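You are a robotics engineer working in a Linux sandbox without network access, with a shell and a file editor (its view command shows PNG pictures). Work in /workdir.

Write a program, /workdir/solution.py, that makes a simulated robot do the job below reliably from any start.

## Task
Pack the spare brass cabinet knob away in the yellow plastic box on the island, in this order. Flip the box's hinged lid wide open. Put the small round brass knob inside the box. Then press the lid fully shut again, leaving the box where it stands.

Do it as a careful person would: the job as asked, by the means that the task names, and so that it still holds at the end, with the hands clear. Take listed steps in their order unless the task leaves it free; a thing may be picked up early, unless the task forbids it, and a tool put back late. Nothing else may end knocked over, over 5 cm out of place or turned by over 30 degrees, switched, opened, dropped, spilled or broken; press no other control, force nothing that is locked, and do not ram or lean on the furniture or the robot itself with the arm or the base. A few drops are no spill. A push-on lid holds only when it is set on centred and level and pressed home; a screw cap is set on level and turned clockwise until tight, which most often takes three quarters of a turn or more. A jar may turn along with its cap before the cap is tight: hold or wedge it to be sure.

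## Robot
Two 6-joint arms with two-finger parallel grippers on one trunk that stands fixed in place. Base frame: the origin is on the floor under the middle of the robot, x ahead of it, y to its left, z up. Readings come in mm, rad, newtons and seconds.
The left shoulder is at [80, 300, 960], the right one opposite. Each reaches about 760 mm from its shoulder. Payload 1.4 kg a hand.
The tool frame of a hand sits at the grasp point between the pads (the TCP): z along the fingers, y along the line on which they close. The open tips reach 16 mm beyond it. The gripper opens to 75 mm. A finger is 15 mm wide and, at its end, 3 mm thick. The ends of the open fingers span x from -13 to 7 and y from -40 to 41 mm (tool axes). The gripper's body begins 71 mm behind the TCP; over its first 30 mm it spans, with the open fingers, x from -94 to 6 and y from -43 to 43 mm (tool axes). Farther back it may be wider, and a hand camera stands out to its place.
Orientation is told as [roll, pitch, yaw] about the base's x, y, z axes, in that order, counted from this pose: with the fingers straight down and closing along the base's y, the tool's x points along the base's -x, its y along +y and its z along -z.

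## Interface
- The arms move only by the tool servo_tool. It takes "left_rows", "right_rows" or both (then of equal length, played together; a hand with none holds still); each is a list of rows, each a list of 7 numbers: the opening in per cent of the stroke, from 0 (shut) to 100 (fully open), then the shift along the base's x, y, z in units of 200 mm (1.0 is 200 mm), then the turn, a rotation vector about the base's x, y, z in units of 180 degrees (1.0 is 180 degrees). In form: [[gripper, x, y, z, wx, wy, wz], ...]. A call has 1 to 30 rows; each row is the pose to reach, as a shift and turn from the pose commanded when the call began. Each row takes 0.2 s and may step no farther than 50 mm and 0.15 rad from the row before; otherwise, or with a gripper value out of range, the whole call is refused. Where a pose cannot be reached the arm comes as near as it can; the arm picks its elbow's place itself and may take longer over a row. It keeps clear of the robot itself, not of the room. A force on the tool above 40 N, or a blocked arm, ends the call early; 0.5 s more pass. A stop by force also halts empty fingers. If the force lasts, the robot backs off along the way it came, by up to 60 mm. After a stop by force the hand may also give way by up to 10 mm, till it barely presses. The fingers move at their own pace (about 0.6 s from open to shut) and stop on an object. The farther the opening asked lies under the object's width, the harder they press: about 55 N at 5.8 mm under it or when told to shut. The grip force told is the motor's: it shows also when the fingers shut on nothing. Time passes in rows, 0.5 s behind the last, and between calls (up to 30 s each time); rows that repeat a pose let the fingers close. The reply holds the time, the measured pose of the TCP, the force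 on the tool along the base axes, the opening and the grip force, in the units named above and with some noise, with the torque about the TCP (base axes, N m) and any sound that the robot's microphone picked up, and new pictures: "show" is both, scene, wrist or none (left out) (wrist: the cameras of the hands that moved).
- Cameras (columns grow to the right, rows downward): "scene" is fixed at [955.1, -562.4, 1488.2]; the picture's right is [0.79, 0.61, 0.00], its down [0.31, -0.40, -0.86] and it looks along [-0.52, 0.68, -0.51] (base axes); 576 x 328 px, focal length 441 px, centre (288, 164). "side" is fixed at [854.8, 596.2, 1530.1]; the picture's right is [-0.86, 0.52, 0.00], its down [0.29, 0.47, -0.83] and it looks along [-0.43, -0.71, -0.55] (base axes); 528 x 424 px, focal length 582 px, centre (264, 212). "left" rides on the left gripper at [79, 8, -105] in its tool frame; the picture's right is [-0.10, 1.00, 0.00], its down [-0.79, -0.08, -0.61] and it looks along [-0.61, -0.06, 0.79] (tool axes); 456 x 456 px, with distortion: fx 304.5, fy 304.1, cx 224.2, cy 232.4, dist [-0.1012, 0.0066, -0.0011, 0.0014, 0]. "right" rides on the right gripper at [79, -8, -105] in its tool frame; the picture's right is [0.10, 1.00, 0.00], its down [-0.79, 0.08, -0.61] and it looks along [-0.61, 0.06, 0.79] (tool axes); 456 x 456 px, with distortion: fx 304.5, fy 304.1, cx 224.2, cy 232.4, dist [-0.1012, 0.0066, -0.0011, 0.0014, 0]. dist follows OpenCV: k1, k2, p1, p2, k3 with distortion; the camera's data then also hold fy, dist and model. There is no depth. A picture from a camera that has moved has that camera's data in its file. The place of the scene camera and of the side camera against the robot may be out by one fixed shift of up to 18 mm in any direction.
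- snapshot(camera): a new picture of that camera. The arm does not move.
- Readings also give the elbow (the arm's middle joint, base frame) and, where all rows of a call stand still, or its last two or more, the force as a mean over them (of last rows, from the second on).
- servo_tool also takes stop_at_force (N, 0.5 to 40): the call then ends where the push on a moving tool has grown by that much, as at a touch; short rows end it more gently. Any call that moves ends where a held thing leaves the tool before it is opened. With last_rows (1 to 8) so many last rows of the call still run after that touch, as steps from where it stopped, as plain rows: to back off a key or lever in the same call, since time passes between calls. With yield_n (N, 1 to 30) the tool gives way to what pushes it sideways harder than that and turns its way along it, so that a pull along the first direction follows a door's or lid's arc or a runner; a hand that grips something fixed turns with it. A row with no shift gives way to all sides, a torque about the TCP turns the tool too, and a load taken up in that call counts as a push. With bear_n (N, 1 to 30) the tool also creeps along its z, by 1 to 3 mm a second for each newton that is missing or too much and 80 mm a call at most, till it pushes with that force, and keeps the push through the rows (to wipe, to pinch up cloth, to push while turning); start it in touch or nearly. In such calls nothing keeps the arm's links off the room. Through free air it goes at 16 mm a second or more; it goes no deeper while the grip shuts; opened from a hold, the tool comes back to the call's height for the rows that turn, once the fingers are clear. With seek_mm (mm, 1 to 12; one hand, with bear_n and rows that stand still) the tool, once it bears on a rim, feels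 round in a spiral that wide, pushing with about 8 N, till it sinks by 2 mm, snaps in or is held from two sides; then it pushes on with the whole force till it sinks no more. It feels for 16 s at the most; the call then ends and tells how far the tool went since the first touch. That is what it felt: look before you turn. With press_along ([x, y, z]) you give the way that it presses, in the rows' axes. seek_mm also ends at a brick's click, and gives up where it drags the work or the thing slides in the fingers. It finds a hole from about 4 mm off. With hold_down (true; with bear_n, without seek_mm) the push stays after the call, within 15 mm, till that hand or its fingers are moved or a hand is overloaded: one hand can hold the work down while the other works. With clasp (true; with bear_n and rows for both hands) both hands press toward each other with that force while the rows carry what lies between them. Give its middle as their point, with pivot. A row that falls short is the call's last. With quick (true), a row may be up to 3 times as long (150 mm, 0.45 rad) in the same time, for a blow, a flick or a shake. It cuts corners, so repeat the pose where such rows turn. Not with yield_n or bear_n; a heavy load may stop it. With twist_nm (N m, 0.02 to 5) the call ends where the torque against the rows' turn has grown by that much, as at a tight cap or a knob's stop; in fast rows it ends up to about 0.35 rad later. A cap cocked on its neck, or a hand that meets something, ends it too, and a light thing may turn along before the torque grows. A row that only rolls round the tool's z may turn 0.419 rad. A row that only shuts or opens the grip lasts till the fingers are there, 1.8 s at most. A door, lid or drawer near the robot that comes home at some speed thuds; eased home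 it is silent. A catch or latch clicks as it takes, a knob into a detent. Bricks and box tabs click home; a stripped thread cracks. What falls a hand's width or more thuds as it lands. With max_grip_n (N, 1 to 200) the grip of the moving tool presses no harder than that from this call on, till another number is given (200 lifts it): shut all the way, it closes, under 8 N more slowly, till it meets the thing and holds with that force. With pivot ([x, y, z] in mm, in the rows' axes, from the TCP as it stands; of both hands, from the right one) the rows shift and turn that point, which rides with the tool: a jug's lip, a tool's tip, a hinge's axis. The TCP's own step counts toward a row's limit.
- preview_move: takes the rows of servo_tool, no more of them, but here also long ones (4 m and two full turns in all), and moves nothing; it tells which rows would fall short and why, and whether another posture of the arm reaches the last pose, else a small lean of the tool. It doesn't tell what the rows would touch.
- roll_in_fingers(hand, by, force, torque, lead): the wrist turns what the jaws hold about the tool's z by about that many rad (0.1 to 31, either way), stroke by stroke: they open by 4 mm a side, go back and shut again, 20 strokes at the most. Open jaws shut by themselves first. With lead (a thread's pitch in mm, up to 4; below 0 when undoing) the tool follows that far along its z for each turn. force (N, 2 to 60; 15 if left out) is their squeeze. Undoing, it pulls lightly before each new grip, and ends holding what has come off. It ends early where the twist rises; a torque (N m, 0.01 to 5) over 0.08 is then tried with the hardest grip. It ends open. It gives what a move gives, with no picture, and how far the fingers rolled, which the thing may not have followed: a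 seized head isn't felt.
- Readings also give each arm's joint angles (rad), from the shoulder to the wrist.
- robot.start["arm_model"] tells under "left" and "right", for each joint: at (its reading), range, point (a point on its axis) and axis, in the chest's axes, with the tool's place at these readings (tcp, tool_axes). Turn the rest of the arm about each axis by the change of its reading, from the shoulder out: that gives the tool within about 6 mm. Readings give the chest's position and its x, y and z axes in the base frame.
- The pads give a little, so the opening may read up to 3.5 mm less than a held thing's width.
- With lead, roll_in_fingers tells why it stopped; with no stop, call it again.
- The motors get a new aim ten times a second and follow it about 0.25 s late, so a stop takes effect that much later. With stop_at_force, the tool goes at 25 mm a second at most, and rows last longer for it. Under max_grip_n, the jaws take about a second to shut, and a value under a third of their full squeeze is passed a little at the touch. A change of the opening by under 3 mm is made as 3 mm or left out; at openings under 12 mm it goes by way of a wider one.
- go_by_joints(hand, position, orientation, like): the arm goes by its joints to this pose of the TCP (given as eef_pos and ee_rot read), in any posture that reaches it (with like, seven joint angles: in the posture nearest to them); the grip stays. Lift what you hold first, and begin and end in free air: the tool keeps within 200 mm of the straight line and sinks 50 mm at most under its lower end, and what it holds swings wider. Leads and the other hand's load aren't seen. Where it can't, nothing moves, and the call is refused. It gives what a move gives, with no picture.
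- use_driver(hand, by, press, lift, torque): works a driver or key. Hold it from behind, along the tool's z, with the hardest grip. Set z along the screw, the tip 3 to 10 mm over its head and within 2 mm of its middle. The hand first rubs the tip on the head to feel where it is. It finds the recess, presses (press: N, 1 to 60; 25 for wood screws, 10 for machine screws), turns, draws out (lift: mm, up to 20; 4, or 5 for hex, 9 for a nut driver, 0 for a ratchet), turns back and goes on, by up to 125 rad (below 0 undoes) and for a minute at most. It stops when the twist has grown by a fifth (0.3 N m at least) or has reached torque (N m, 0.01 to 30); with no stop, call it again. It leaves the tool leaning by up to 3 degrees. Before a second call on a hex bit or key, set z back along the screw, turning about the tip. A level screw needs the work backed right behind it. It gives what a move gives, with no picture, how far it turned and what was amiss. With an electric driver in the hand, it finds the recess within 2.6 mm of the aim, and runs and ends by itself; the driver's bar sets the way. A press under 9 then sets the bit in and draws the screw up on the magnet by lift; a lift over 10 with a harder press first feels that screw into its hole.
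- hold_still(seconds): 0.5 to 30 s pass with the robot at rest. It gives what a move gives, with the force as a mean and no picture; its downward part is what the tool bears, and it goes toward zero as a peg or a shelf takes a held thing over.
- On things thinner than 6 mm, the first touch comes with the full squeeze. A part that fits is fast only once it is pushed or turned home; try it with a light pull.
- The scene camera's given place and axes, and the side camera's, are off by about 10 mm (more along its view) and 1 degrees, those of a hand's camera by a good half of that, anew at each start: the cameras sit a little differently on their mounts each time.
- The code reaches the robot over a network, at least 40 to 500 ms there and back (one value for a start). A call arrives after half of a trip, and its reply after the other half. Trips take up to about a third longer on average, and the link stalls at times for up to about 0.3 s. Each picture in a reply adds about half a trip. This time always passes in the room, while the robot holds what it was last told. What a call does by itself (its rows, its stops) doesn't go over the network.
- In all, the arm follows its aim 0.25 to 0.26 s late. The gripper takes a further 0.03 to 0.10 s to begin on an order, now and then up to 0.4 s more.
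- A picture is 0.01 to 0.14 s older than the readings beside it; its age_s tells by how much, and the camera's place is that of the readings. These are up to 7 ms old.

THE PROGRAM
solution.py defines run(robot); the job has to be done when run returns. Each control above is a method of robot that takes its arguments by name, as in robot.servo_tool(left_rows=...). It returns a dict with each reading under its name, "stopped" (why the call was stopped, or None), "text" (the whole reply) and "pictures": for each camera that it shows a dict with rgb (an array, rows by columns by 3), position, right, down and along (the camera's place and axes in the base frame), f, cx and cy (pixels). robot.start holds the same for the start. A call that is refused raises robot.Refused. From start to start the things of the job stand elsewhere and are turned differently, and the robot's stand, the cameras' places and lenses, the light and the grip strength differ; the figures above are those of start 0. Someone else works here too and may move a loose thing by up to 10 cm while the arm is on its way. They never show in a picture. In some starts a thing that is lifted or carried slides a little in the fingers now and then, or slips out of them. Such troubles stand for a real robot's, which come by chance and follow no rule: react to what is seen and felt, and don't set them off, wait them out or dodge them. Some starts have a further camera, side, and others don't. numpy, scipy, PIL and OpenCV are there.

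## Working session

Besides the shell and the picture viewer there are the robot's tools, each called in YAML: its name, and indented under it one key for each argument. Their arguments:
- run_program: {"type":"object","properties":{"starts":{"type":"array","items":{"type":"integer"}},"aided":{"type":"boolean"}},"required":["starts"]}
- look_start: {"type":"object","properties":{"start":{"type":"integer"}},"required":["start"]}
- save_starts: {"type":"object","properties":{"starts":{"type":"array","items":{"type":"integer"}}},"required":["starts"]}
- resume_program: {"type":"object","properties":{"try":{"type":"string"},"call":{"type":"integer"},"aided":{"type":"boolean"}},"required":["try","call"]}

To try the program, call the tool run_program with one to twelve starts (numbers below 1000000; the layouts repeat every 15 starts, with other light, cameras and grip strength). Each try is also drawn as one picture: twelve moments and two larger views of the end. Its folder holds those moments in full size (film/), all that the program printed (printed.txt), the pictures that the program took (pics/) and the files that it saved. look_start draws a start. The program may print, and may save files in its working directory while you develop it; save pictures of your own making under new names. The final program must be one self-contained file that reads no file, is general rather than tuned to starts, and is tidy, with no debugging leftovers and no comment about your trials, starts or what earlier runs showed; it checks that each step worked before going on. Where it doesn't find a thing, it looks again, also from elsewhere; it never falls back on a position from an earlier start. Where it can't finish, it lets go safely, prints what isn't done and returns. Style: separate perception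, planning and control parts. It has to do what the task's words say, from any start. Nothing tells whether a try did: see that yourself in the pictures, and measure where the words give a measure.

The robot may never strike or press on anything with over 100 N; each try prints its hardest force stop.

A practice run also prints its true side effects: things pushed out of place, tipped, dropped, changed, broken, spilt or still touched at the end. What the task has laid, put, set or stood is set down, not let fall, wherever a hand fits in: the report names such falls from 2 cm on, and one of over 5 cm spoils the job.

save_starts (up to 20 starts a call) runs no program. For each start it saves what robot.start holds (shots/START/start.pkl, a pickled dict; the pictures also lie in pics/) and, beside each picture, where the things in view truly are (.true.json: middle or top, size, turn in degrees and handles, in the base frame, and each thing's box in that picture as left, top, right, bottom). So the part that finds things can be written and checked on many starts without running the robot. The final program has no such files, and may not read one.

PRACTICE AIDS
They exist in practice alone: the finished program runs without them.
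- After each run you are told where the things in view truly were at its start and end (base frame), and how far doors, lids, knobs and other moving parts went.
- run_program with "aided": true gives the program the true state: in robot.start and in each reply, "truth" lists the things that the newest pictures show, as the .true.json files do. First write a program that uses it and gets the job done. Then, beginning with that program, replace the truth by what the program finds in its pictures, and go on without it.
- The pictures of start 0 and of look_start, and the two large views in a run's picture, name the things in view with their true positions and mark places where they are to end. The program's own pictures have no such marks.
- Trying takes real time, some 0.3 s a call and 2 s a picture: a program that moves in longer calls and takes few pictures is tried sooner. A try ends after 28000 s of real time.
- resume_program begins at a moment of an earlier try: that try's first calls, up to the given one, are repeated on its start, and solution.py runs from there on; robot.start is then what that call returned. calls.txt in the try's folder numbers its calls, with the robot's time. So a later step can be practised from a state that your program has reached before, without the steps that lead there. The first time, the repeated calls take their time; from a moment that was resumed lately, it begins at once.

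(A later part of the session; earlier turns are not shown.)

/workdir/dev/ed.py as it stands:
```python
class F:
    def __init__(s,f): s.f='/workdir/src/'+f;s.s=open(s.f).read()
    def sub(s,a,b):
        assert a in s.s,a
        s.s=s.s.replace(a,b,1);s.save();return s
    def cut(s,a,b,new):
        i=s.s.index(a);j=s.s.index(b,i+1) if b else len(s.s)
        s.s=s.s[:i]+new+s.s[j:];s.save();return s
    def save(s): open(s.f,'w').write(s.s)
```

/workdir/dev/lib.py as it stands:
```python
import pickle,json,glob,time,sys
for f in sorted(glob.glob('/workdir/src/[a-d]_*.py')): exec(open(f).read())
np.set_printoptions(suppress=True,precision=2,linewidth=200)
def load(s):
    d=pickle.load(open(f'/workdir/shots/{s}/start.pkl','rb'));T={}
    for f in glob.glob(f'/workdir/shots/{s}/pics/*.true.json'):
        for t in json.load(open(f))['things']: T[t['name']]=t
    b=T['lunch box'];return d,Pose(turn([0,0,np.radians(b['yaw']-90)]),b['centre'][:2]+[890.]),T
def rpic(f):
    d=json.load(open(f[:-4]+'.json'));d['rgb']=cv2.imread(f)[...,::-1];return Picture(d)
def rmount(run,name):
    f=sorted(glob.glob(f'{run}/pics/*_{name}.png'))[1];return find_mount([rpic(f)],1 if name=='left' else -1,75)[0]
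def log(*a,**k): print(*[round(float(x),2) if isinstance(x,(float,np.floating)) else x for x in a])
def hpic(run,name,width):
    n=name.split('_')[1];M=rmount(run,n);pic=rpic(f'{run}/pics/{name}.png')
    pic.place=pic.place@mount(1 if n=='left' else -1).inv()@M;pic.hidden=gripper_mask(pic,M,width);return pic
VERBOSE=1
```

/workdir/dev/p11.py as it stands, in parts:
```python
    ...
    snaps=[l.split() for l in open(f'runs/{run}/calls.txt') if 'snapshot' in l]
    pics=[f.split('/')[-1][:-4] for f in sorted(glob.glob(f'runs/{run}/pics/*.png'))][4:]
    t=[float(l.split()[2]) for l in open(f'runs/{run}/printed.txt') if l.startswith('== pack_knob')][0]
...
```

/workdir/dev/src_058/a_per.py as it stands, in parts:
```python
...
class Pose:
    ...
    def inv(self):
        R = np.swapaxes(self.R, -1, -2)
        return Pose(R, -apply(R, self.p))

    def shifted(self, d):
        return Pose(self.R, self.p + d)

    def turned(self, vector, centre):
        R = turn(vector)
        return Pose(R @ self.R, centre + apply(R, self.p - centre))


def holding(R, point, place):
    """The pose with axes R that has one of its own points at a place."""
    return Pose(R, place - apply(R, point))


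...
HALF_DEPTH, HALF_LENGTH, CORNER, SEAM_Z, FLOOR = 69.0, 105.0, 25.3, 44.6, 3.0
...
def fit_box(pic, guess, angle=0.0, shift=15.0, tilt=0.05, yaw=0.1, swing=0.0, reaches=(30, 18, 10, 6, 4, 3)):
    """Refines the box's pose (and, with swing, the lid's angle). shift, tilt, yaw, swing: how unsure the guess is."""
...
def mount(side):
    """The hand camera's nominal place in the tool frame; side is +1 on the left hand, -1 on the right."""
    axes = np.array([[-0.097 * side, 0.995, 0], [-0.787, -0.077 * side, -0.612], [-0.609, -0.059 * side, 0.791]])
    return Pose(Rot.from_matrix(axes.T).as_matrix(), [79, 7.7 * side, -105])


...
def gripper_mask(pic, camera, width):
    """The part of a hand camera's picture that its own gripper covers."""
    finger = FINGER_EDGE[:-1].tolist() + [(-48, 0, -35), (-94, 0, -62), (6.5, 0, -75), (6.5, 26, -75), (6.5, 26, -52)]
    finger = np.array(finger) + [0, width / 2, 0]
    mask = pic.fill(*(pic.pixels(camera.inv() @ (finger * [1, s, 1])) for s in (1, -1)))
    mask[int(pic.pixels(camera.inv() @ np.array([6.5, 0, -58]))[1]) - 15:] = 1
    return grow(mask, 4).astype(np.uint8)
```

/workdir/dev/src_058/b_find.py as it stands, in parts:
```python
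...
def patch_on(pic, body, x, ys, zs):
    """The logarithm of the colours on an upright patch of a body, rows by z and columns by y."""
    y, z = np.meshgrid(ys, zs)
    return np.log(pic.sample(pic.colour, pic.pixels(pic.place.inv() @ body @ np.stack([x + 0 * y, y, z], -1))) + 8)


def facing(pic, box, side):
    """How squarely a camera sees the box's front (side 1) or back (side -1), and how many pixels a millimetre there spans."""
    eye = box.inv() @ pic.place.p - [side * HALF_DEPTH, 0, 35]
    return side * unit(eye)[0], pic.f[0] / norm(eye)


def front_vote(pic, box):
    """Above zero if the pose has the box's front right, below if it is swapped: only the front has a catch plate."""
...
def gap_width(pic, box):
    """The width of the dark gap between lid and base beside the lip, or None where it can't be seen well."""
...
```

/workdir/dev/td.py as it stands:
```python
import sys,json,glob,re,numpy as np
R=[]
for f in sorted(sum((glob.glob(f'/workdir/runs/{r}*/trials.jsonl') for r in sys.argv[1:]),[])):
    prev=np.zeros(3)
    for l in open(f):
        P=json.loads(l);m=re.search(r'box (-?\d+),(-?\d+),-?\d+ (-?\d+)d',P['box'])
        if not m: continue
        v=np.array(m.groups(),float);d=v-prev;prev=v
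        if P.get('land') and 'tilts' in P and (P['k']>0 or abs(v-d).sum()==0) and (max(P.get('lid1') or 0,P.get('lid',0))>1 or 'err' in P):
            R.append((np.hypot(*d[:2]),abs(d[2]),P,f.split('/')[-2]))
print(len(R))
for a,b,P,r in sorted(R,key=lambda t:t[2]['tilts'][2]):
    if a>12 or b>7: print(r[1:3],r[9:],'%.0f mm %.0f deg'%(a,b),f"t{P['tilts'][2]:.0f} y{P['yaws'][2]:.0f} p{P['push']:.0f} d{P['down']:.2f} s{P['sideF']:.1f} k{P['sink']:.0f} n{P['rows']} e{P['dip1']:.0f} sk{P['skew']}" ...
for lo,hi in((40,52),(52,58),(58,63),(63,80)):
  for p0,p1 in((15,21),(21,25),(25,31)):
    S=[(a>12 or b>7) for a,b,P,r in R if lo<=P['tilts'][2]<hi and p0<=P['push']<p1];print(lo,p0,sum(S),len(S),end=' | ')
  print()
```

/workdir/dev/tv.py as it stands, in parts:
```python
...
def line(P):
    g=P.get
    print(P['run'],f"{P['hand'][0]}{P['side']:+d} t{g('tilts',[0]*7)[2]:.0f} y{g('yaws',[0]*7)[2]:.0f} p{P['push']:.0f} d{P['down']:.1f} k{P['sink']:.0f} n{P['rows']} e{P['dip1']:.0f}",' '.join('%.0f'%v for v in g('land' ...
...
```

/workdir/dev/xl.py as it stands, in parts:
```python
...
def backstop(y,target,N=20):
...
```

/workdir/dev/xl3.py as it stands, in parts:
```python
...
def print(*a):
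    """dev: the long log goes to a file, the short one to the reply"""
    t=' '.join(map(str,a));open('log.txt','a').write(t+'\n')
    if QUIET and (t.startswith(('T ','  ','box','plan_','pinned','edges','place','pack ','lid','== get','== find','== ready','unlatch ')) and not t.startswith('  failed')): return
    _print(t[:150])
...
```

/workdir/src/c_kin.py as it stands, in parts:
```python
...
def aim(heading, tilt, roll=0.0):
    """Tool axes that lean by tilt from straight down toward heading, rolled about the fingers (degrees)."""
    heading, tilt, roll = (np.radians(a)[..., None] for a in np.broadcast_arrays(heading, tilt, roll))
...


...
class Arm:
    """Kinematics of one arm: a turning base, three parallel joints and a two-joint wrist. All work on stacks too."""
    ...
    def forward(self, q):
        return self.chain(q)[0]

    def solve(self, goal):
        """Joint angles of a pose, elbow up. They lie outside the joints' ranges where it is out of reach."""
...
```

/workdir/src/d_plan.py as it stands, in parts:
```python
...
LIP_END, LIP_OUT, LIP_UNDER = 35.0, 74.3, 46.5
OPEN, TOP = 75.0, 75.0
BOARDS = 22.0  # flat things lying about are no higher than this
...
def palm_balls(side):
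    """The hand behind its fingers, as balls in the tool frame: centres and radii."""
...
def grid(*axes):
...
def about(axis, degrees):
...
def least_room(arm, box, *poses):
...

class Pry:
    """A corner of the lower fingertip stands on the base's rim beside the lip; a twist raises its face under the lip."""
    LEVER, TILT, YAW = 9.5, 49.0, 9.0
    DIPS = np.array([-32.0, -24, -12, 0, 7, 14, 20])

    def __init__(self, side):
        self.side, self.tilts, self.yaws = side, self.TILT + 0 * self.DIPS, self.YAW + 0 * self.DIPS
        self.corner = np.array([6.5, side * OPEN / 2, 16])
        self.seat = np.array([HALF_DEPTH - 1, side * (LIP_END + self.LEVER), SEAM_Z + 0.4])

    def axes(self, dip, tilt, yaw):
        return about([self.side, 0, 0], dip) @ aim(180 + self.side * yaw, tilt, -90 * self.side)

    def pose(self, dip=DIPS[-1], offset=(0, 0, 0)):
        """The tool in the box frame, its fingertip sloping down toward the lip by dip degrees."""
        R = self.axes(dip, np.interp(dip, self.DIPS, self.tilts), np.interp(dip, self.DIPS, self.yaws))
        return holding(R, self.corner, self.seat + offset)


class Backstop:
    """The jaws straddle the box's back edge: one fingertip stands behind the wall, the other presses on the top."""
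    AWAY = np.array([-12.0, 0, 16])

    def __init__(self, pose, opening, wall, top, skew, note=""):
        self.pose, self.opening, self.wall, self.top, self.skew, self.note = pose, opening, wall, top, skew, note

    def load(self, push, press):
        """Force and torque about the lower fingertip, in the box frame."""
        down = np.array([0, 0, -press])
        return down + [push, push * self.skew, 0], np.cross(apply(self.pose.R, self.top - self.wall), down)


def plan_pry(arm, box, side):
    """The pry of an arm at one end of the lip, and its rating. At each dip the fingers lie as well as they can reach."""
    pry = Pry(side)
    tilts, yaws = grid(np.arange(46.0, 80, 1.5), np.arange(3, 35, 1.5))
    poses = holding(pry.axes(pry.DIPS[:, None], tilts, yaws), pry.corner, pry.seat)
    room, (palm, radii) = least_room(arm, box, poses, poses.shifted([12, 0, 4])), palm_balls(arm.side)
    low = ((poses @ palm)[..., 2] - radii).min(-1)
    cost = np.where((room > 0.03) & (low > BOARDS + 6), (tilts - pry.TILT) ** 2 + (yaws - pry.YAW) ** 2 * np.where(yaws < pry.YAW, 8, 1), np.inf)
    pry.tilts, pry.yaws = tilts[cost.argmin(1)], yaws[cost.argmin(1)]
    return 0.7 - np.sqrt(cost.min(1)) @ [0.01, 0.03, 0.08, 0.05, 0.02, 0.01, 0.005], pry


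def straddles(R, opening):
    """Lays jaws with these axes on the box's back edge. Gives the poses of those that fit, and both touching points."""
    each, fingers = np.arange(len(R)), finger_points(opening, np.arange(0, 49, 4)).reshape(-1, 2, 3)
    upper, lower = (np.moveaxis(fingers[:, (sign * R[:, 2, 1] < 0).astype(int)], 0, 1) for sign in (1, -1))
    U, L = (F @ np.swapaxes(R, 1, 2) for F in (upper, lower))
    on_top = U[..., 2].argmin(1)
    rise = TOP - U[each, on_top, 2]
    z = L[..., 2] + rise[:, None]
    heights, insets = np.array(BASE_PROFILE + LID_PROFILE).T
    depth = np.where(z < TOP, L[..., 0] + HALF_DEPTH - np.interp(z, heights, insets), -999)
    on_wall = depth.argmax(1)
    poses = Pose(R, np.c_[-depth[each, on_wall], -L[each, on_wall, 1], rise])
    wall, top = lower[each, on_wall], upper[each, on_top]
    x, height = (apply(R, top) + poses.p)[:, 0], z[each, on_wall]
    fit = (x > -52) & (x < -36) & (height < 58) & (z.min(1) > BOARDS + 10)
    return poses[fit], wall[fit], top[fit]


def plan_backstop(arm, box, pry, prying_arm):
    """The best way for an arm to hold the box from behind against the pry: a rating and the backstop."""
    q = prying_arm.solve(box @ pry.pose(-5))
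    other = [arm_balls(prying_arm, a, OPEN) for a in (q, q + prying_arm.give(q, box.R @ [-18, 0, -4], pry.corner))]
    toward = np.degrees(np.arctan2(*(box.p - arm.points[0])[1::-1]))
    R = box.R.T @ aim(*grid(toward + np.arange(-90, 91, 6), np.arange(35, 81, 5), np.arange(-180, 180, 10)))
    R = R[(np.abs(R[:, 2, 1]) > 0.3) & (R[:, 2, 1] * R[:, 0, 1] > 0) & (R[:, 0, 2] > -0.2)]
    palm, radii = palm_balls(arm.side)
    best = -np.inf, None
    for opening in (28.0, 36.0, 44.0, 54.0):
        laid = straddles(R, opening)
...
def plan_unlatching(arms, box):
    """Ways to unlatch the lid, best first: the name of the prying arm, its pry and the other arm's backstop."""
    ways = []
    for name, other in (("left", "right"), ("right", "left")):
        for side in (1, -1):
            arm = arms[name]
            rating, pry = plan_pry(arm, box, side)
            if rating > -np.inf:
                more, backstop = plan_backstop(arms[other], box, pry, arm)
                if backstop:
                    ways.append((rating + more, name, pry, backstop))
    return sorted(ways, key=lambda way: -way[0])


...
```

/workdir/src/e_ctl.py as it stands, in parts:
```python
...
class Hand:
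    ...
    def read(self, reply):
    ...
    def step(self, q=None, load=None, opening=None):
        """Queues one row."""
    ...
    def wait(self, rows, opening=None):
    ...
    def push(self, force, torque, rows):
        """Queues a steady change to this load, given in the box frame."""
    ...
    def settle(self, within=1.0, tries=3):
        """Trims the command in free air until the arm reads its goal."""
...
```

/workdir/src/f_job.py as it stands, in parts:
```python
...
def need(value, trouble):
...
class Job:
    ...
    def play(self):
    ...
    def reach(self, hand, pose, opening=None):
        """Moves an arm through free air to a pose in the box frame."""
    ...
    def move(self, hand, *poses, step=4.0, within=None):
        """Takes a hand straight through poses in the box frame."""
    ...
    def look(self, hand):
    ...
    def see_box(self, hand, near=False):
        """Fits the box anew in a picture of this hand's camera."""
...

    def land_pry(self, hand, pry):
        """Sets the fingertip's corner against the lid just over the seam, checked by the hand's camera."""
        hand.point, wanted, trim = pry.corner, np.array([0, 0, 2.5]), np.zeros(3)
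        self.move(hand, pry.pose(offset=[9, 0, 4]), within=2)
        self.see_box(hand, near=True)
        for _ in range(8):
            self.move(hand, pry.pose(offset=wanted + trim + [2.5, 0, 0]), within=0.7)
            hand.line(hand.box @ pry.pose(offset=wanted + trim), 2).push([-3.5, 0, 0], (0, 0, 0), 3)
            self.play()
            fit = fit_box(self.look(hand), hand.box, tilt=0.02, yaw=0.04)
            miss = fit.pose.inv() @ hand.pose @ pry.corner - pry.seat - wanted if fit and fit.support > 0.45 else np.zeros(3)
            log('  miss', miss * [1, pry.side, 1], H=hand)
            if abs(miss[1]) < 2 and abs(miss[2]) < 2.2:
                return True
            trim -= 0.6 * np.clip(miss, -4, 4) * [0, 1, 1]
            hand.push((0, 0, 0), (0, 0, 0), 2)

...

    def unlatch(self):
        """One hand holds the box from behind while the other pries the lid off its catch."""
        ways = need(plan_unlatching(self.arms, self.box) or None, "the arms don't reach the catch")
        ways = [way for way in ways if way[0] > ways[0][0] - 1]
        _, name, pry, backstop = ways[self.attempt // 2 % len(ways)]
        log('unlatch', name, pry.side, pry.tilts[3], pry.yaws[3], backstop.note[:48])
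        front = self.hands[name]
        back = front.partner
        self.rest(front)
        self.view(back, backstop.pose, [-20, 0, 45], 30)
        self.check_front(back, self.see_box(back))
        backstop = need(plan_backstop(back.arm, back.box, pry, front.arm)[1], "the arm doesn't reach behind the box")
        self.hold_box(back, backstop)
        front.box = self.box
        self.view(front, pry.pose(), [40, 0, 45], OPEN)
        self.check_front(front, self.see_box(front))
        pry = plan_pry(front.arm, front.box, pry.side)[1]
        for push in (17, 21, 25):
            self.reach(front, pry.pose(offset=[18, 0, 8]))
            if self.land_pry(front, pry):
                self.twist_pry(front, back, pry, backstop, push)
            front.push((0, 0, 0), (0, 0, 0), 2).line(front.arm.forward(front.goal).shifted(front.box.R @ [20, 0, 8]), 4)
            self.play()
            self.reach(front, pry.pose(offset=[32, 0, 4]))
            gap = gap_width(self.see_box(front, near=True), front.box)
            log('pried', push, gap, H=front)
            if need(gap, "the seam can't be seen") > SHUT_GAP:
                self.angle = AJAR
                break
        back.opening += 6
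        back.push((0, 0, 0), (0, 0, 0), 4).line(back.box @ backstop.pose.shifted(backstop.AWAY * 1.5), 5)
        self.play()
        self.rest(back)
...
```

run_program:
  starts: [18,33,26,41,27,42,38]
  aided: true

```text
start 18: the program ran to its end; ended at 541 s after 264 calls; force stops 0; side effects: none; picture: runs/065_start18/film.png
truly, at the start (base frame, mm): lunch box lid middle [493.0, 148.0, 957.0], turned to -0.0 degrees (shut 0.0, open 105.0); brass cabinet knob middle [545.0, -100.0, 903.0], turned 18.0 degrees; lunch box middle [493.0, 145.0, 911.0], turned 173.0 degrees; shelf edge with loose banding middle [710.0, 350.0, 899.0], turned 90.0 degrees; undrilled drawer front middle [740.0, -320.0, 899.0], turned 88.0 degrees
truly, at the end (base frame, mm): lunch box lid middle [479.0, 159.0, 957.0], turned to -0.0 degrees (shut 0.0, open 105.0); brass cabinet knob middle [545.0, -100.0, 903.0], turned 18.0 degrees; lunch box middle [479.0, 156.0, 912.0], turned 167.0 degrees; shelf edge with loose banding middle [710.0, 350.0, 899.0], turned 90.0 degrees; undrilled drawer front middle [740.0, -320.0, 899.0], turned 88.0 degrees
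truly, parts that move: lunch box lid turns from 0 (shut) to 105 (open) degrees: -0 at the start, -0 to 5 on the way, -0 at the end
xxx.x.. xx..x..

start 33: the program ran to its end; ended at 496 s after 265 calls; force stops 0; side effects: none; picture: runs/065_start33/film.png
truly, at the start (base frame, mm): lunch box lid middle [493.0, 148.0, 957.0], turned to -0.0 degrees (shut 0.0, open 105.0); brass cabinet knob middle [545.0, -100.0, 903.0], turned 18.0 degrees; lunch box middle [493.0, 145.0, 911.0], turned 173.0 degrees; shelf edge with loose banding middle [710.0, 350.0, 899.0], turned 90.0 degrees; undrilled drawer front middle [740.0, -320.0, 899.0], turned 88.0 degrees
truly, at the end (base frame, mm): lunch box lid middle [477.0, 155.0, 957.0], turned to -0.0 degrees (shut 0.0, open 105.0); brass cabinet knob middle [545.0, -100.0, 903.0], turned 18.0 degrees; lunch box middle [476.0, 152.0, 912.0], turned 162.0 degrees; shelf edge with loose banding middle [710.0, 350.0, 899.0], turned 90.0 degrees; undrilled drawer front middle [740.0, -320.0, 899.0], turned 88.0 degrees
truly, parts that move: lunch box lid turns from 0 (shut) to 105 (open) degrees: -0 at the start, -0 to 6.3 on the way, -0 at the end
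xxxxxx. E E E E E

start 26: the program ran to its end; ended at 789 s after 348 calls; force stops 0; side effects: none; picture: runs/065_start26/film.png
truly, at the start (base frame, mm): lunch box lid middle [517.0, -65.0, 957.0], turned to -0.0 degrees (shut 0.0, open 105.0); brass cabinet knob middle [567.0, -279.0, 903.0], turned -124.0 degrees; lunch box middle [516.0, -68.0, 911.0], turned 165.0 degrees; shelf edge with loose banding middle [710.0, 350.0, 899.0], turned 90.0 degrees; undrilled drawer front middle [740.0, -320.0, 899.0], turned 88.0 degrees
truly, at the end (base frame, mm): lunch box lid middle [507.0, -34.0, 957.0], turned to -0.0 degrees (shut 0.0, open 105.0); brass cabinet knob middle [567.0, -279.0, 903.0], turned -124.0 degrees; lunch box middle [507.0, -36.0, 912.0], turned 165.0 degrees; shelf edge with loose banding middle [710.0, 350.0, 899.0], turned 90.0 degrees; undrilled drawer front middle [740.0, -320.0, 899.0], turned 88.0 degrees
truly, parts that move: lunch box lid turns from 0 (shut) to 105 (open) degrees: -0 at the start, -0 to 7.2 on the way, -0 at the end
E x...x.x xxE xE

start 41: the program ran to its end; ended at 980 s after 471 calls; force stops 0; side effects: lunch box was pushed out of place; picture: runs/065_start41/film.png
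truly, at the start (base frame, mm): lunch box lid middle [517.0, -65.0, 957.0], turned to -0.0 degrees (shut 0.0, open 105.0); brass cabinet knob middle [567.0, -279.0, 903.0], turned -124.0 degrees; lunch box middle [516.0, -68.0, 911.0], turned 165.0 degrees; shelf edge with loose banding middle [710.0, 350.0, 899.0], turned 90.0 degrees; undrilled drawer front middle [740.0, -320.0, 899.0], turned 88.0 degrees
truly, at the end (base frame, mm): lunch box lid middle [495.0, 58.0, 957.0], turned to -0.0 degrees (shut 0.0, open 105.0); brass cabinet knob middle [567.0, -279.0, 903.0], turned -124.0 degrees; lunch box middle [495.0, 55.0, 912.0], turned 168.0 degrees; undrilled drawer front middle [740.0, -320.0, 899.0], turned 88.0 degrees; shelf edge with loose banding middle [710.0, 350.0, 899.0], turned 90.0 degrees
truly, parts that move: lunch box lid turns from 0 (shut) to 105 (open) degrees: -0 at the start, -0 to 12.1 on the way, -0 at the end
E xE x.x...x xx.xx.x

start 27: the program ran to its end; ended at 619 s after 300 calls; force stops 1, the hardest at 40 N; side effects: none; picture: runs/065_start27/film.png
truly, at the start (base frame, mm): lunch box lid middle [519.0, -78.0, 957.0], turned to -0.0 degrees (shut 0.0, open 105.0); brass cabinet knob middle [451.0, -317.0, 903.0], turned 156.0 degrees; lunch box middle [519.0, -75.0, 911.0], turned 9.0 degrees; shelf edge with loose banding middle [710.0, 300.0, 899.0], turned 90.0 degrees; undrilled drawer front middle [740.0, -370.0, 899.0], turned 88.0 degrees
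truly, at the end (base frame, mm): lunch box lid middle [528.0, -80.0, 957.0], turned to -0.0 degrees (shut 0.0, open 105.0); brass cabinet knob middle [451.0, -317.0, 903.0], turned 156.0 degrees; lunch box middle [527.0, -78.0, 911.0], turned 22.0 degrees; shelf edge with loose banding middle [710.0, 300.0, 899.0], turned 90.0 degrees; undrilled drawer front middle [740.0, -370.0, 899.0], turned 88.0 degrees
truly, parts that move: lunch box lid turns from 0 (shut) to 105 (open) degrees: -0 at the start, -0 to 2.6 on the way, -0 at the end; right pull hole mark slides from 0 (shut) to 18 (open) mm: 0 at the start, 0 to 0 on the way, 0 at the end
.E xxE xE .E E .E

start 42: the program ran to its end; ended at 572 s after 309 calls; force stops 1, the hardest at 40 N; side effects: lunch box was pushed out of place; picture: runs/065_start42/film.png
truly, at the start (base frame, mm): lunch box lid middle [519.0, -78.0, 957.0], turned to -0.0 degrees (shut 0.0, open 105.0); brass cabinet knob middle [451.0, -317.0, 903.0], turned 156.0 degrees; lunch box middle [519.0, -75.0, 911.0], turned 9.0 degrees; shelf edge with loose banding middle [710.0, 300.0, 899.0], turned 90.0 degrees; undrilled drawer front middle [740.0, -370.0, 899.0], turned 88.0 degrees
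truly, at the end (base frame, mm): lunch box lid middle [524.0, -172.0, 957.0], turned to -0.0 degrees (shut 0.0, open 105.0); brass cabinet knob middle [451.0, -317.0, 903.0], turned 156.0 degrees; lunch box middle [524.0, -170.0, 912.0], turned 12.0 degrees; shelf edge with loose banding middle [710.0, 300.0, 899.0], turned 90.0 degrees; undrilled drawer front middle [740.0, -370.0, 899.0], turned 88.0 degrees
truly, parts that move: lunch box lid turns from 0 (shut) to 105 (open) degrees: -0 at the start, -0 to 2.6 on the way, -0 at the end
.E .E xE xxE E ..E

start 38: the program ran to its end; ended at 748 s after 365 calls; force stops 0; side effects: none; picture: runs/065_start38/film.png
truly, at the start (base frame, mm): lunch box lid middle [455.0, -11.0, 957.0], turned to -0.0 degrees (shut 0.0, open 105.0); brass cabinet knob middle [513.0, -233.0, 903.0], turned 25.0 degrees; lunch box middle [454.0, -8.0, 911.0], turned 21.0 degrees; shelf edge with loose banding middle [710.0, 350.0, 899.0], turned 90.0 degrees; undrilled drawer front middle [740.0, -320.0, 899.0], turned 88.0 degrees
truly, at the end (base frame, mm): lunch box lid middle [449.0, -27.0, 957.0], turned to -0.0 degrees (shut 0.0, open 105.0); brass cabinet knob middle [513.0, -233.0, 903.0], turned 25.0 degrees; lunch box middle [449.0, -25.0, 912.0], turned 9.0 degrees; shelf edge with loose banding middle [710.0, 350.0, 899.0], turned 90.0 degrees; undrilled drawer front middle [740.0, -320.0, 899.0], turned 88.0 degrees
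truly, parts that move: lunch box lid turns from 0 (shut) to 105 (open) degrees: -0 at the start, -0 to 6.3 on the way, -0 at the end
xxxxx.x xxxxxx.
```

```bash
cd /workdir && python3 dev/tv.py 065; python3 dev/tl.py 065 | head -12; python3 dev/td.py 065; grep -h ERR runs/065*/log.txt | cut -c1-90 | sed 's/row [0-9]*//' | sort | uniq -c
```

```text
18 l+1 t66 y27 p23 d0.3 k2 n14 e-34 0 7 1 28 59 20 > 1 13 0 27 82 -30 L 0.0 
18 l+1 t64 y24 p25 d0.1 k2 n14 e-34 0 8 3 29 58 20 > 1 13 0 24 79 -30 L 0.0 
18 l+1 t56 y15 p18 d0.1 k0 n14 e-34 1 8 0 29 56 18 > -0 11 7 15 71 -34 L -0.0 
18 l+1 t60 y27 p23 d0.2 k3 n8 e-34 1 8 0 27 56 10 > 1 11 0 27 77 -30 L 0.0 
18 l+1 t58 y28 p25 d0.2 k0 n8 e-34 1 6 1 29 53 10 > 1 10 -0 28 76 -30 L 0.0 
18 l+1 t66 y27 p22 d0.1 k4 n8 e-34 1 6 1 29 60 12 > 1 9 -5 26 81 -30 L -0.0 
18 l+1 t56 y14 p19 d0.2 k3 n14 e-34 1 7 1 29 55 11 > 0 9 -4 12 68 -33 L -0.0 
26 l+1 t66 y28 p22 d0.3 k1 n14 e-34 0 8 2 28 56 24 > 1 8 -5 28 84 -29 L -0.0 
26 l+1 t64 y26 p23 d0.3 k2 n8 e-34 0 6 1 26 58 14 > 1 10 -4 25 81 -30 L -0.0 
26 l+1 t66 y24 p21 d0.2 k2 n14 e-34 1 5 1 24 60 15 > 1 6 -4 23 82 -31 L -0.0 
26 l+1 t66 y24 p23 d0.1 k4 n14 e-34 0 7 3 24 58 23 > 1 8 -4 23 82 -31 L -0.0 
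26 l+1 t52 y14 p25 d0.1 k1 n14 e-34 -0 12 -10 23 54 25 >  L None the wrist is at its stop
26 l+1 t52 y27 p21 d0.1 k2 n14 e-34  >  L None the wrist is at its stop
27 r-1 t64 y15 p19 d0.2 k1 n14 e-34 -1 10 5 22 62 23 > -0 9 -0 18 77 -33 L -0.0 
27 r-1 t66 y14 p25 d0.3 k1 n8 e-34  >  L None the wrist is at its stop
27 r-1 t54 y18 p22 d0.2 k3 n14 e-34  >  L None the wrist is at its stop
27 r-1 t58 y12 p19 d0.2 k0 n14 e-34  >  L None the wrist is at its stop
27 r-1 t66 y21 p25 d0.3 k2 n8 e-34 0 7 2 28 59 17 > -3 7 -26 24 79 -28 L -0.0 
27 r-1 t64 y12 p19 d0.3 k2 n14 e-34 0 7 -5 29 62 20 >  L None the wrist is at its stop
27 r-1 t0 y0 p24 d0.1 k2 n14 e-34  >  L None no pry
27 r-1 t55 y14 p20 d0.1 k2 n14 e-34 0 5 -1 30 59 10 > -0 5 -6 13 69 -32 L 0.0 
27 r-1 t0 y0 p20 d0.3 k4 n14 e-34  >  L None no pry
33 l+1 t64 y27 p25 d0.1 k2 n8 e-34 -0 9 4 29 59 17 > 1 13 0 28 81 -28 L 0.0 
33 l+1 t0 y0 p23 d0.3 k1 n8 e-34  >  L None no pry
33 l+1 t0 y0 p21 d0.2 k1 n14 e-34  >  L None no pry
33 l+1 t0 y0 p19 d0.3 k2 n8 e-34  >  L None no pry
33 l+1 t0 y0 p26 d0.3 k1 n8 e-34  >  L None no pry
33 l+1 t0 y0 p23 d0.2 k1 n14 e-34  >  L None no pry
38 r-1 t64 y26 p21 d0.2 k2 n8 e-34 0 6 3 26 57 17 > -0 20 -11 26 78 -28 L -0.0 
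38 r-1 t58 y28 p19 d0.2 k3 n14 e-34 0 5 -1 29 49 22 > -1 24 -16 23 74 -26 L -0.0 
41 l+1 t64 y26 p19 d0.2 k2 n8 e-34 1 7 1 26 57 18 > 1 10 -4 25 81 -29 L -0.0 
41 l+1 t60 y20 p20 d0.3 k0 n8 e-34 0 8 1 20 55 17 > 0 10 -0 19 75 -31 L -0.0 
41 l+1 t58 y22 p22 d0.2 k4 n14 e-34 1 8 0 23 53 16 > 1 10 -0 22 76 -31 L 0.0 
41 l+1 t66 y27 p20 d0.1 k3 n8 e-34 0 7 4 27 56 23 > 1 7 -4 26 83 -29 L -0.0 
41 l+1 t54 y22 p26 d0.2 k4 n8 e-34 1 8 1 26 48 24 > 1 10 -0 23 73 -31 L -0.0 
41 l+1 t64 y12 p21 d0.2 k0 n14 e-34 0 11 3 15 61 18 > 0 11 2 13 74 -33 L -0.0 
42 r-1 t61 y14 p19 d0.2 k3 n14 e-34 -0 9 2 20 59 19 > 1 11 -1 17 74 -32 L -0.0 
42 r-1 t58 y10 p25 d0.1 k3 n14 e-34  >  L None the wrist is at its stop
42 r-1 t54 y27 p23 d0.1 k3 n8 e-34 1 9 1 27 47 15 > -2 6 -25 27 72 -29 L -0.0 
42 r-1 t58 y10 p20 d0.2 k2 n8 e-34 0 9 -1 22 57 17 >  L None the wrist is at its stop
42 r-1 t64 y24 p23 d0.2 k3 n14 e-34  >  L None stopped in row 1 (right h
42 r-1 t0 y0 p22 d0.3 k0 n8 e-34  >  L None no pry
42 r-1 t64 y24 p21 d0.1 k2 n8 e-34 2 5 0 28 59 11 > 1 3 -5 26 81 -30 L -0.0 
42 r-1 t61 y24 p23 d0.1 k3 n14 e-34 1 5 0 28 57 10 > 1 3 -4 25 79 -30 L -0.0 
42 r-1 t0 y0 p21 d0.2 k3 n8 e-34  >  L None no pry
77 0.6493506493506493
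tilt 54.5:80% 58.4:68% 62.7:68% 65.0:42%
yaw 11.6:80% 15.6:89% 21.4:63% 26.1:26%
push 19.1:65% 21.2:63% 23.0:58% 25.0:74%
down 0.1:75% 0.2:63% 0.2:63% 0.3:58%
sink 0.3:80% 1.4:74% 2.3:58% 3.4:47%
rows 8.0:70% 8.3:63% 14.0:68% 14.0:58%
dip0 15.0:45% 18.6:68% 21.7:84% 25.6:63%
dip1 -34.0:50% -34.0:74% -34.0:84% -34.0:53%
y 5.5:55% 6.9:74% 7.7:68% 8.8:63%
z -0.5:70% 1.1:42% 2.0:84% 3.3:63%
yaw0 18.4:80% 24.3:79% 27.0:53% 28.9:47%
70 0.6285714285714286
tilt 59.7±4.1  w -0.78 ± 0.40
yaw 19.2±5.7  w -1.44 ± 0.46
push 21.9±2.3  w 0.63 ± 0.37
down 0.2±0.1  w -0.37 ± 0.39
sink 1.9±1.2  w -0.54 ± 0.37
rows 11.0±3.0  w 0.06 ± 0.37
dip0 18.0±3.9  w 0.73 ± 0.42
y 7.1±1.2  w -1.19 ± 0.53
y2 1.5±1.8  w -0.64 ± 0.39
z 1.4±1.4  w 0.14 ± 0.41
yaw0 25.3±3.4  w -0.87 ± 0.49
41
40 15 0 0 | 40 21 0 0 | 40 25 0 0 | 
52 15 0 9 | 52 21 0 6 | 52 25 0 2 | 
58 15 0 3 | 58 21 0 10 | 58 25 0 2 | 
63 15 0 5 | 63 21 0 3 | 63 25 0 1 | 
      9 ERR no pry
      1 ERR stopped in  (left hand): the held thing left the tool; the commanded pose is now 
      1 ERR stopped in  (right hand): the force on the tool passed its limit at 40 N (the rea
      2 ERR stopped in  (right hand): the held thing left the tool; the commanded pose is no
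      1 ERR stopped in  (right hand): the held thing left the tool; the commanded pose is now
      8 ERR the wrist is at its stop
```

```bash
cd /workdir && cat > dev/tw.py <<'EOF'
import glob,re,numpy as np,sys
rows=[]
for f in sorted(glob.glob('/workdir/runs/06*/trace.txt')+glob.glob('/workdir/runs/05[5-9]*/trace.txt')):
    for l in open(f):
        m=re.search(r'^([\d.]+) (\w) n(\d+) cmd-pose \[(.*?)\].*qc-q \[(.*?)\] F \[(.*?)\] q \[(.*?)\]',l)
        if not m: continue
        d=np.array(m[5].split(),float);F=np.array(m[6].split(),float);q=np.array(m[7].split(','),float)
        rows.append((f.split('/')[-2],m[1],m[2],d,F,q))
S=[r for r in rows if r[3][3]>35 and r[5][3]>1.1 and np.abs(r[4]).max()<9]
print(len(rows),len(S))
seen=set()
for r in sorted(S,key=lambda r:r[5][2]):
    k=(r[0],round(r[5][2],1))
    if k in seen: continue
    seen.add(k);print(r[0][1:3],r[0][9:],r[1],r[2],r[3].astype(int),r[4].round().astype(int),r[5])
# the highest q4 reached with small error, by q3
Q=np.array([r[5] for r in rows if abs(r[3][3])<20])
print(' '.join('%.1f:%.2f'%(a,Q[(Q[:,2]>a)&(Q[:,2]<a+.1),3].max(initial=0)) for a in np.arange(.5,1.8,.1)))
EOF
python3 dev/tw.py | tail -45
```

```text
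8067 78
64 27 118.8 r [-24  23  13 262  14 -49] [-4  2 -1] [-0.04  1.13  0.48  1.24  0.55  0.24]
62 27 479.2 r [ -4  48   1 225 -10 -21] [-5  8 -1] [-0.11  1.22  0.49  1.28  0.41  0.23]
64 26 245.3 l [-1 40 21 50 40  7] [-6  0  5] [0.28 1.2  0.49 1.13 0.54 0.77]
65 26 774.3 l [18 64  5 48 72 -3] [-4  4  6] [0.31 1.14 0.49 1.39 0.7  0.74]
62 26 627.7 l [ 0 45 17 37 95 -9] [-2  0  6] [0.27 1.14 0.5  1.32 0.7  0.82]
65 27 89.3 r [-22  -7  -2 276  85 -36] [4 0 0] [-0.04  1.19  0.5   1.23  0.44  0.18]
65 41 277.1 l [-62   9  -8 101  10 -95] [0 0 0] [0.34 1.1  0.5  1.28 0.61 0.52]
63 27 132.6 r [ -2  13 -16 213  -5   2] [-3  5 -4] [-0.02  0.99  0.51  1.29  0.56  0.  ]
65 42 312.7 r [ -4  -3 -13 230  20  -3] [-2  4 -5] [-0.08  1.15  0.51  1.27  0.55  0.23]
65 42 438.5 r [-13  92 -79 152  88 -61] [9 2 7] [-0.08  1.09  0.57  1.35  0.17 -0.04]
57 27 15.0 r [ 0  4 -3 50 -4 -1] [ 4 -2  2] [-0.3   0.7   0.62  1.41  0.72  0.35]
62 27 351.9 r [ -6   3   3 105  -7   0] [6 1 1] [-0.02  0.87  0.63  1.36  0.7   0.16]
65 26 467.4 l [ -4  40 -64  41  -8 -10] [-6  0 -2] [0.21 0.82 0.64 1.28 0.65 0.44]
65 27 447.5 r [ 5  5  1 51  6  4] [0 2 0] [-0.02  1.04  0.67  1.35  0.49  0.39]
55 27 81.0 r [  1   8   3 127  -1  10] [-3  0 -1] [0.05 0.96 0.7  1.36 0.72 0.41]
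62 23 71.4 r [ 28 -14 -13  51 -65  21] [ 0 -4 -3] [0.28 0.9  0.7  1.41 0.79 0.19]
64 23 125.8 r [ 31 -36   8  41 -65  39] [ 3 -3 -4] [0.25 0.88 0.71 1.4  0.74 0.2 ]
65 42 301.5 r [ -3   9 -14  60   2  -2] [4 0 0] [-0.01  1.    0.71  1.36  0.57  0.36]
64 27 215.6 r [ 3  6 -3 56 -4  1] [-2  1 -1] [0.   1.   0.74 1.37 0.48 0.2 ]
55 27 89.8 r [ -2   2  -5 103 -13  -2] [ 6  1 -1] [0.04 0.95 0.75 1.37 0.71 0.42]
64 27 217.0 r [  2 -17   8  57   6   1] [ 8 -1 -1] [0.   1.   0.75 1.37 0.49 0.19]
65 27 510.1 r [-2  9 -8 49  5 -1] [ 0  0 -1] [-0.14  0.58  1.06  1.45  0.83  1.02]
64 16 455.7 l [-16   4 -85  41 -89 -10] [-6 -2  0] [ 0.13  0.66  1.3   1.17  0.61 -0.11]
62 23 299.2 r [ -54   89 -190  272  -27 -151] [ 0 -1  0] [ 0.02  0.66  1.38  1.17  0.31 -0.68]
63 27 316.6 r [-43 -30 106  61  85 178] [ 4 -1  3] [-0.16 -0.    1.54  1.2   1.5  -0.16]
63 27 317.9 r [-41 -30  90  66  85 182] [5 0 4] [-0.16 -0.    1.56  1.13  1.5  -0.17]
65 41 100.8 r [-13  27 -69  40 -37 -23] [ 0 -1 -3] [ 0.48 -0.23  1.57  1.12  1.6   0.02]
62 23 183.0 l [-12   2 -44  40 -25 -25] [1 0 0] [-0.19 -0.04  1.67  1.23  1.61  0.03]
62 18 112.9 r [-15  -1 -27  44 -25 -23] [5 1 3] [-0.19 -0.04  1.68  1.23  1.61  0.03]
63 26 155.1 r [ -5  15 -57  50 -15 -22] [3 0 0] [-0.2  -0.05  1.68  1.23  1.6   0.03]
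63 27 531.5 l [-17   8 -35  37 -25 -22] [3 0 1] [-0.18 -0.04  1.68  1.24  1.61  0.03]
65 26 102.9 r [ -7  16 -54  46 -17 -23] [ 1 -1  0] [-0.2  -0.05  1.68  1.23  1.6   0.03]
65 41 93.8 r [-12  12 -52  54 -25 -25] [1 0 0] [-0.19 -0.05  1.68  1.22  1.61  0.03]
62 21 301.9 l [-12  16 -64  43 -32 -15] [ 2  0 -1] [-0.19 -0.05  1.69  1.23  1.61  0.02]
62 26 812.0 r [-12  11 -40  46 -18 -22] [ 5 -1  2] [-0.19 -0.05  1.69  1.23  1.6   0.03]
63 16 83.0 r [-15  20 -75  38 -41  19] [-2  1 -2] [-0.19 -0.06  1.7   1.17  1.61 -0.01]
0.5:1.52 0.6:1.51 0.7:1.51 0.8:1.51 0.9:1.51 1.0:1.51 1.1:1.51 1.2:1.51 1.3:1.52 1.4:1.41 1.5:1.41 1.6:1.46 1.7:1.20
```

```bash
cd /workdir && python3 - <<'EOF'
import sys;sys.path.insert(0,'dev')
from ed import F
f=F('d_plan.py')
f.cut("class Pry:","class Backstop:",'''class Pry:
    """A corner of the lower fingertip stands on the base's rim beside the lip; a twist raises its face under the lip."""
    LEVER, TILT, YAW = 6.5, 57.0, 13.0
    DIPS = np.array([-34.0, -22, -12, -3, 4, 9, 13, 17, 21])

    def __init__(self, side):
        self.side, self.dips, self.tilts, self.yaws = side, self.DIPS, self.TILT + 0 * self.DIPS, self.YAW + 0 * self.DIPS
        self.corner = np.array([6.5, side * OPEN / 2, 16])
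        self.seat = np.array([HALF_DEPTH - 1, side * (LIP_END + self.LEVER), SEAM_Z + 0.4])

    def axes(self, dip, tilt, yaw):
        return about([self.side, 0, 0], dip) @ aim(180 + self.side * yaw, tilt, -90 * self.side)

    def pose(self, offset=(0, 0, 0), dip=None):
        """The tool in the box frame, its fingertip sloping down toward the lip by dip degrees; at first by the most."""
        dip = self.dips[-1] if dip is None else dip
        R = self.axes(dip, np.interp(dip, self.dips, self.tilts), np.interp(dip, self.dips, self.yaws))
        return holding(R, self.corner, self.seat + offset)


''')
f.cut("def plan_pry(","def straddles",'''def plan_pry(arm, box, side):
    """A rating and the pry of an arm at one end of the lip. At each dip the fingers lie as well as they can reach."""
    pry, (palm, radii) = Pry(side), palm_balls(arm.side)
    tilts, yaws = grid(np.arange(45.0, 76, 1.5), np.arange(5.5, 30, 1.5))
    poses = holding(pry.axes(pry.dips[:, None], tilts, yaws), pry.corner, pry.seat)
    room = least_room(arm, box, poses, poses.shifted([12, 0, 4])) - np.interp(pry.dips, [-12, 4], [0.03, 0.06])[:, None]
    fits = (room > 0) & (((poses @ palm)[..., 2] - radii).min(-1) > BOARDS + 6)
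    cost = np.where(fits, (tilts - pry.TILT) ** 2 + (yaws - pry.YAW) ** 2 * np.where(yaws < pry.YAW, 3, 1), np.inf)
    n = np.cumprod(fits.any(1)).sum()
    if n < 5:
        return -np.inf, None
    pry.dips, pry.tilts, pry.yaws = pry.dips[:n], tilts[cost.argmin(1)][:n], yaws[cost.argmin(1)][:n]
    return 0.7 - np.minimum(np.sqrt(cost.min(1)), 30) @ [0.01, 0.03, 0.06, 0.03, 0.01, 0.005, 0.005, 0.004, 0.003], pry


''')
f.sub("box @ pry.pose(-5))","box @ pry.pose(dip=-5))")
f.sub("            if rating > -np.inf:\n                more","            if pry:\n                more")
f=F('f_job.py')
f.cut("    def land_pry(","    def unlatch(",'''    def land_pry(self, hand, side, aside):
        """Sets the fingertip's corner against the lid just over the seam, checked by the hand's camera; gives the pry."""
        for offset in ([18, 0, 8], [9, 0, 4]):
            pry = need(plan_pry(hand.arm, hand.box, side)[1], "the arm doesn't reach the catch")
            self.reach(hand, pry.pose(offset))
            hand.settle(2)
            self.see_box(hand, near=True)
        hand.point, wanted, trim = pry.corner, np.array([0, side * aside, 2]), np.zeros(3)
        for slack in np.linspace(0, 1, 7):
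            self.move(hand, pry.pose(wanted + trim + [2.5, 0, 0]), within=0.7)
            hand.line(hand.box @ pry.pose(wanted + trim), 2).push([-3.5, 0, 0], (0, 0, 0), 3)
            self.play()
            fit = fit_box(self.look(hand), hand.box, tilt=0.02, yaw=0.04)
            miss = fit.pose.inv() @ hand.pose @ pry.corner - pry.seat - wanted if fit and fit.support > 0.45 else np.zeros(3)
            log('  miss', miss * [1, pry.side, 1], pry.dips[-1], pry.yaws[-1], H=hand)
            if abs(miss[1]) < 1.3 + slack and abs(miss[2]) < 1.8 + slack:
                return pry
            trim -= 0.6 * np.clip(miss, -4, 4) * [0, 1, 1]
            hand.push((0, 0, 0), (0, 0, 0), 2)

    def twist_pry(self, front, back, pry, backstop, push):
        """Squeezes the box between the hands and twists the fingertip up under the lip, all in one call."""
        first = front.box.inv() @ front.arm.forward(front.goal) @ pry.corner - pry.seat
        front.push(push * np.array([-1, -backstop.skew, -0.19]), (0, 0, 0), 6)
        back.push(*backstop.load(push - 2, 10), 6).wait(13)
        for dip in np.linspace(pry.dips[-1], pry.dips[0], 13)[1:]:
            front.step(front.arm.solve(front.box @ pry.pose(first - [0, 0, np.interp(dip, [-10, 10], [1, 0])], dip)))
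        front.wait(1).push([-3, 0, 0], (0, 0, 0), 6)
        back.push(*backstop.load(1.5, 8), 6)
        self.play()

''')
f.cut("        pry = plan_pry(front.arm, front.box, pry.side)[1]\n","            gap = gap_width(self.see_box(front",'''        for push, aside in ((19, 0), (22, -0.7), (25, 0.7)):
            landed = self.land_pry(front, pry.side, aside)
            if landed:
                pry = landed
                self.twist_pry(front, back, pry, backstop, push + min(self.attempt, 3))
            front.push((0, 0, 0), (0, 0, 0), 2).line(front.arm.forward(front.goal).shifted(front.box.R @ [20, 0, 8]), 4)
            self.play()
            self.reach(front, pry.pose([32, 0, 4], dip=pry.dips[-1] - 8))
''')
EOF
cat > dev/s15.py <<'EOF'
exec(open('/workdir/dev/lib.py').read())
for s in range(15):
    d,box,T=load(s);arms={n:Arm(d,n) for n in('left','right')}
    for r,name,pry,b in plan_unlatching(arms,box)[:1]:
        print(s,'%.2f'%r,name[0],pry.side,' '.join('%.0f/%.0f'%a for a in zip(pry.tilts,pry.yaws)),b.note[:34])
    if s in(3,8,11,12):
        for dx,a in((0,10),(0,-10),(30,0),(60,0),(30,-15*np.sign(box.R[1,0]))):
            W=plan_unlatching(arms,box.turned([0,0,np.radians(a)],box.p).shifted([dx,0,0]));print('   ',dx,a,W and (round(W[0][0],2),W[0][2].dips[-1],W[0][2].yaws[[2,-1]]))
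EOF
python3 dev/s15.py
```

```text
0 0.71 l 1 57/13 57/13 57/13 57/13 57/13 57/13 57/13 57/13 57/13 room 0.37 spare 34 lead 128 gap 51
1 0.51 r 1 57/13 57/13 57/13 57/13 57/13 57/13 57/13 57/13 57/13 room 0.56 spare 60 lead 114 gap 27
2 1.04 l 1 57/13 57/13 57/13 57/13 57/13 57/13 57/13 57/13 57/13 room 0.46 spare 62 lead 53 gap 41 
3 0.86 l 1 57/13 57/13 57/13 57/13 57/16 57/19 62/20 60/24 63/25 room 0.72 spare 121 lead 48 gap 45
    0 10 (np.float64(1.02), np.float64(21.0), array([13. , 14.5]))
    0 -10 (np.float64(-0.05), np.float64(9.0), array([16. , 29.5]))
    30 0 (np.float64(0.72), np.float64(21.0), array([13., 28.]))
    60 0 (np.float64(0.5), np.float64(21.0), array([13. , 29.5]))
    30 -15.0 []
4 1.15 l 1 57/13 57/13 57/13 57/13 57/13 57/13 57/13 57/13 57/13 room 0.52 spare 221 lead 27 gap 58
5 0.92 r -1 57/13 57/13 57/13 57/13 57/13 57/13 57/13 57/13 57/13 room 0.44 spare 42 lead 82 gap 46 
6 0.98 l 1 57/13 57/13 57/13 57/13 57/13 57/13 57/13 57/13 57/13 room 0.37 spare 58 lead 65 gap 40 
7 0.56 l 1 57/13 57/13 57/13 57/13 57/13 57/13 57/13 57/13 57/13 room 0.45 spare 42 lead 162 gap 60
8 1.00 r -1 57/13 57/13 57/13 57/13 57/14 57/18 62/19 60/22 63/24 room 0.83 spare 228 lead 21 gap 42
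    0 10 (np.float64(0.34), np.float64(17.0), array([14.5, 29.5]))
    0 -10 (np.float64(1.13), np.float64(21.0), array([13., 13.]))
    30 0 (np.float64(0.88), np.float64(21.0), array([13., 28.]))
    60 0 (np.float64(0.58), np.float64(21.0), array([13. , 29.5]))
    30 15.0 []
9 0.89 r -1 57/13 57/13 57/13 57/13 57/13 57/13 57/13 57/13 57/13 room 0.36 spare 39 lead 89 gap 52 
10 0.59 r -1 57/13 57/13 57/13 57/13 58/12 58/8 58/6 75/6 room 0.40 spare 65 lead 86 gap 48 
11 0.92 l 1 57/13 57/13 57/13 57/13 58/13 60/16 63/18 64/19 66/20 room 0.78 spare 152 lead 45 gap 44
    0 10 (np.float64(1.04), np.float64(21.0), array([13., 13.]))
    0 -10 (np.float64(0.29), np.float64(21.0), array([14.5, 29.5]))
    30 0 (np.float64(0.64), np.float64(21.0), array([13., 25.]))
    60 0 (np.float64(0.17), np.float64(21.0), array([14.5, 29.5]))
    30 -15.0 []
12 0.91 r -1 57/13 57/13 57/13 57/13 58/13 60/16 60/19 60/22 64/22 room 0.73 spare 117 lead 49 gap 41
    0 10 (np.float64(0.32), np.float64(21.0), array([14.5, 29.5]))
    0 -10 (np.float64(1.02), np.float64(21.0), array([13., 13.]))
    30 0 (np.float64(0.74), np.float64(21.0), array([13., 25.]))
    60 0 (np.float64(0.42), np.float64(21.0), array([13. , 26.5]))
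    30 15.0 []
13 0.42 l 1 57/13 57/13 57/13 57/13 57/13 57/13 57/13 57/13 57/13 room 0.15 spare 23 lead 139 gap 62
14 0.98 r -1 57/13 57/13 57/13 57/13 57/13 57/13 57/13 57/13 57/13 room 0.41 spare 82 lead 67 gap 50 
```

```bash
cd /workdir && python3 - <<'EOF'
import sys;sys.path.insert(0,'dev')
from ed import F
f=F('f_job.py')
f.cut("        for offset in ([18, 0, 8], [9, 0, 4]):","        hand.point, wanted, trim",'''        pry = need(plan_pry(hand.arm, hand.box, side)[1], "the arm doesn't reach the catch")
        self.reach(hand, pry.pose([18, 0, 8]))
        self.see_box(hand, near=True)
        pry = plan_pry(hand.arm, hand.box, side)[1] or pry
        self.move(hand, pry.pose([9, 0, 4]), within=2)
        self.see_box(hand, near=True)
''')
EOF
cat > dev/p13.py <<'EOF'
exec(open('/workdir/dev/lib.py').read())
VERBOSE=0
import os
LAY={s:load(s)[1] for s in range(15)}
out=[];seen=set()
for run in sorted(glob.glob('/workdir/runs/0[456]*'),reverse=True):
    s=int(run.split('start')[1])
    if s in seen or int(run.split('/')[-1][:3])<46: continue
    seen.add(s);M={}
    for f in sorted(glob.glob(run+'/pics/*.png'))[:22]:
        n=f[:-4].split('_')[-1];pic=rpic(f)
        if n in('left','right'):
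            if n not in M: M[n]=rmount(run,n)
            pic.place=pic.place@mount(1 if n=='left' else -1).inv()@M[n];pic.hidden=gripper_mask(pic,M[n],75)
        elif not f.split('/')[-1].startswith('000'): continue
        try: fit=fit_box(pic,LAY[s%15],**({} if n in('left','right') else dict(tilt=0.015,reaches=(18,10,6,4,3,3))))
        except Exception as e: fit=None
        if not fit or fit.support<0.6: continue
        side=int(np.sign((fit.pose.inv()@pic.place.p)[0]));sq,sc=facing(pic,fit.pose,side)
        if sq<0.15: continue
        P=patch_on(pic,fit.pose,side*HALF_DEPTH,np.arange(-90,91),np.arange(70,9,-1))
        out.append(dict(run=run.split('/')[-1],name=f.split('/')[-1][:-4],side=side,sq=sq,sc=sc,P=P,vote=front_vote(pic,fit.pose),eye=fit.pose.inv()@pic.place.p))
pickle.dump(out,open('/workdir/dev/walls.pkl','wb'));print(len(out),len(seen))
EOF
time python3 dev/p13.py
cat > dev/p14.py <<'EOF'
import pickle,numpy as np,cv2
W=pickle.load(open('/workdir/dev/walls.pkl','rb'))
for side in(1,-1):
    S=[w for w in W if w['side']==side];v=np.array([w['vote'] for w in S]);print(side,len(S),np.histogram(v,[-1.1,-.5,-.2,-.01,.01,.2,.5,1.1])[0])
rng=np.random.default_rng(0);T=[]
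for side in(1,-1):
    S=sorted([w for w in W if w['side']==side and w['sq']>.25 and np.isfinite(w['P'][35:45,48:133]).all()],key=lambda w:w['vote'])
    for w in S[:14]+[S[i] for i in rng.choice(len(S),10)]:
        im=np.nan_to_num(np.exp(w['P'])-8).clip(0,255).astype(np.uint8)[...,::-1].copy();im=cv2.resize(im,None,fx=1.3,fy=1.3)
        cv2.putText(im,'%s %s v%.2f q%.2f s%.1f'%(w['run'][9:],w['name'][:5],w['vote'],w['sq'],w['sc']),(2,76),0,0.36,(255,0,0),1);T.append(im)
cv2.imwrite('/workdir/dev/m.png',np.vstack([np.hstack(T[i:i+4]) for i in range(0,48,4)]))
EOF
python3 dev/p14.py
```

```text
395 31
1 322 [  0   0   2 220   6  33  61]
-1 73 [ 2  1  0 29  9 26  6]
real	4m2.472s
user	3m45.853s
sys	0m13.875s
```

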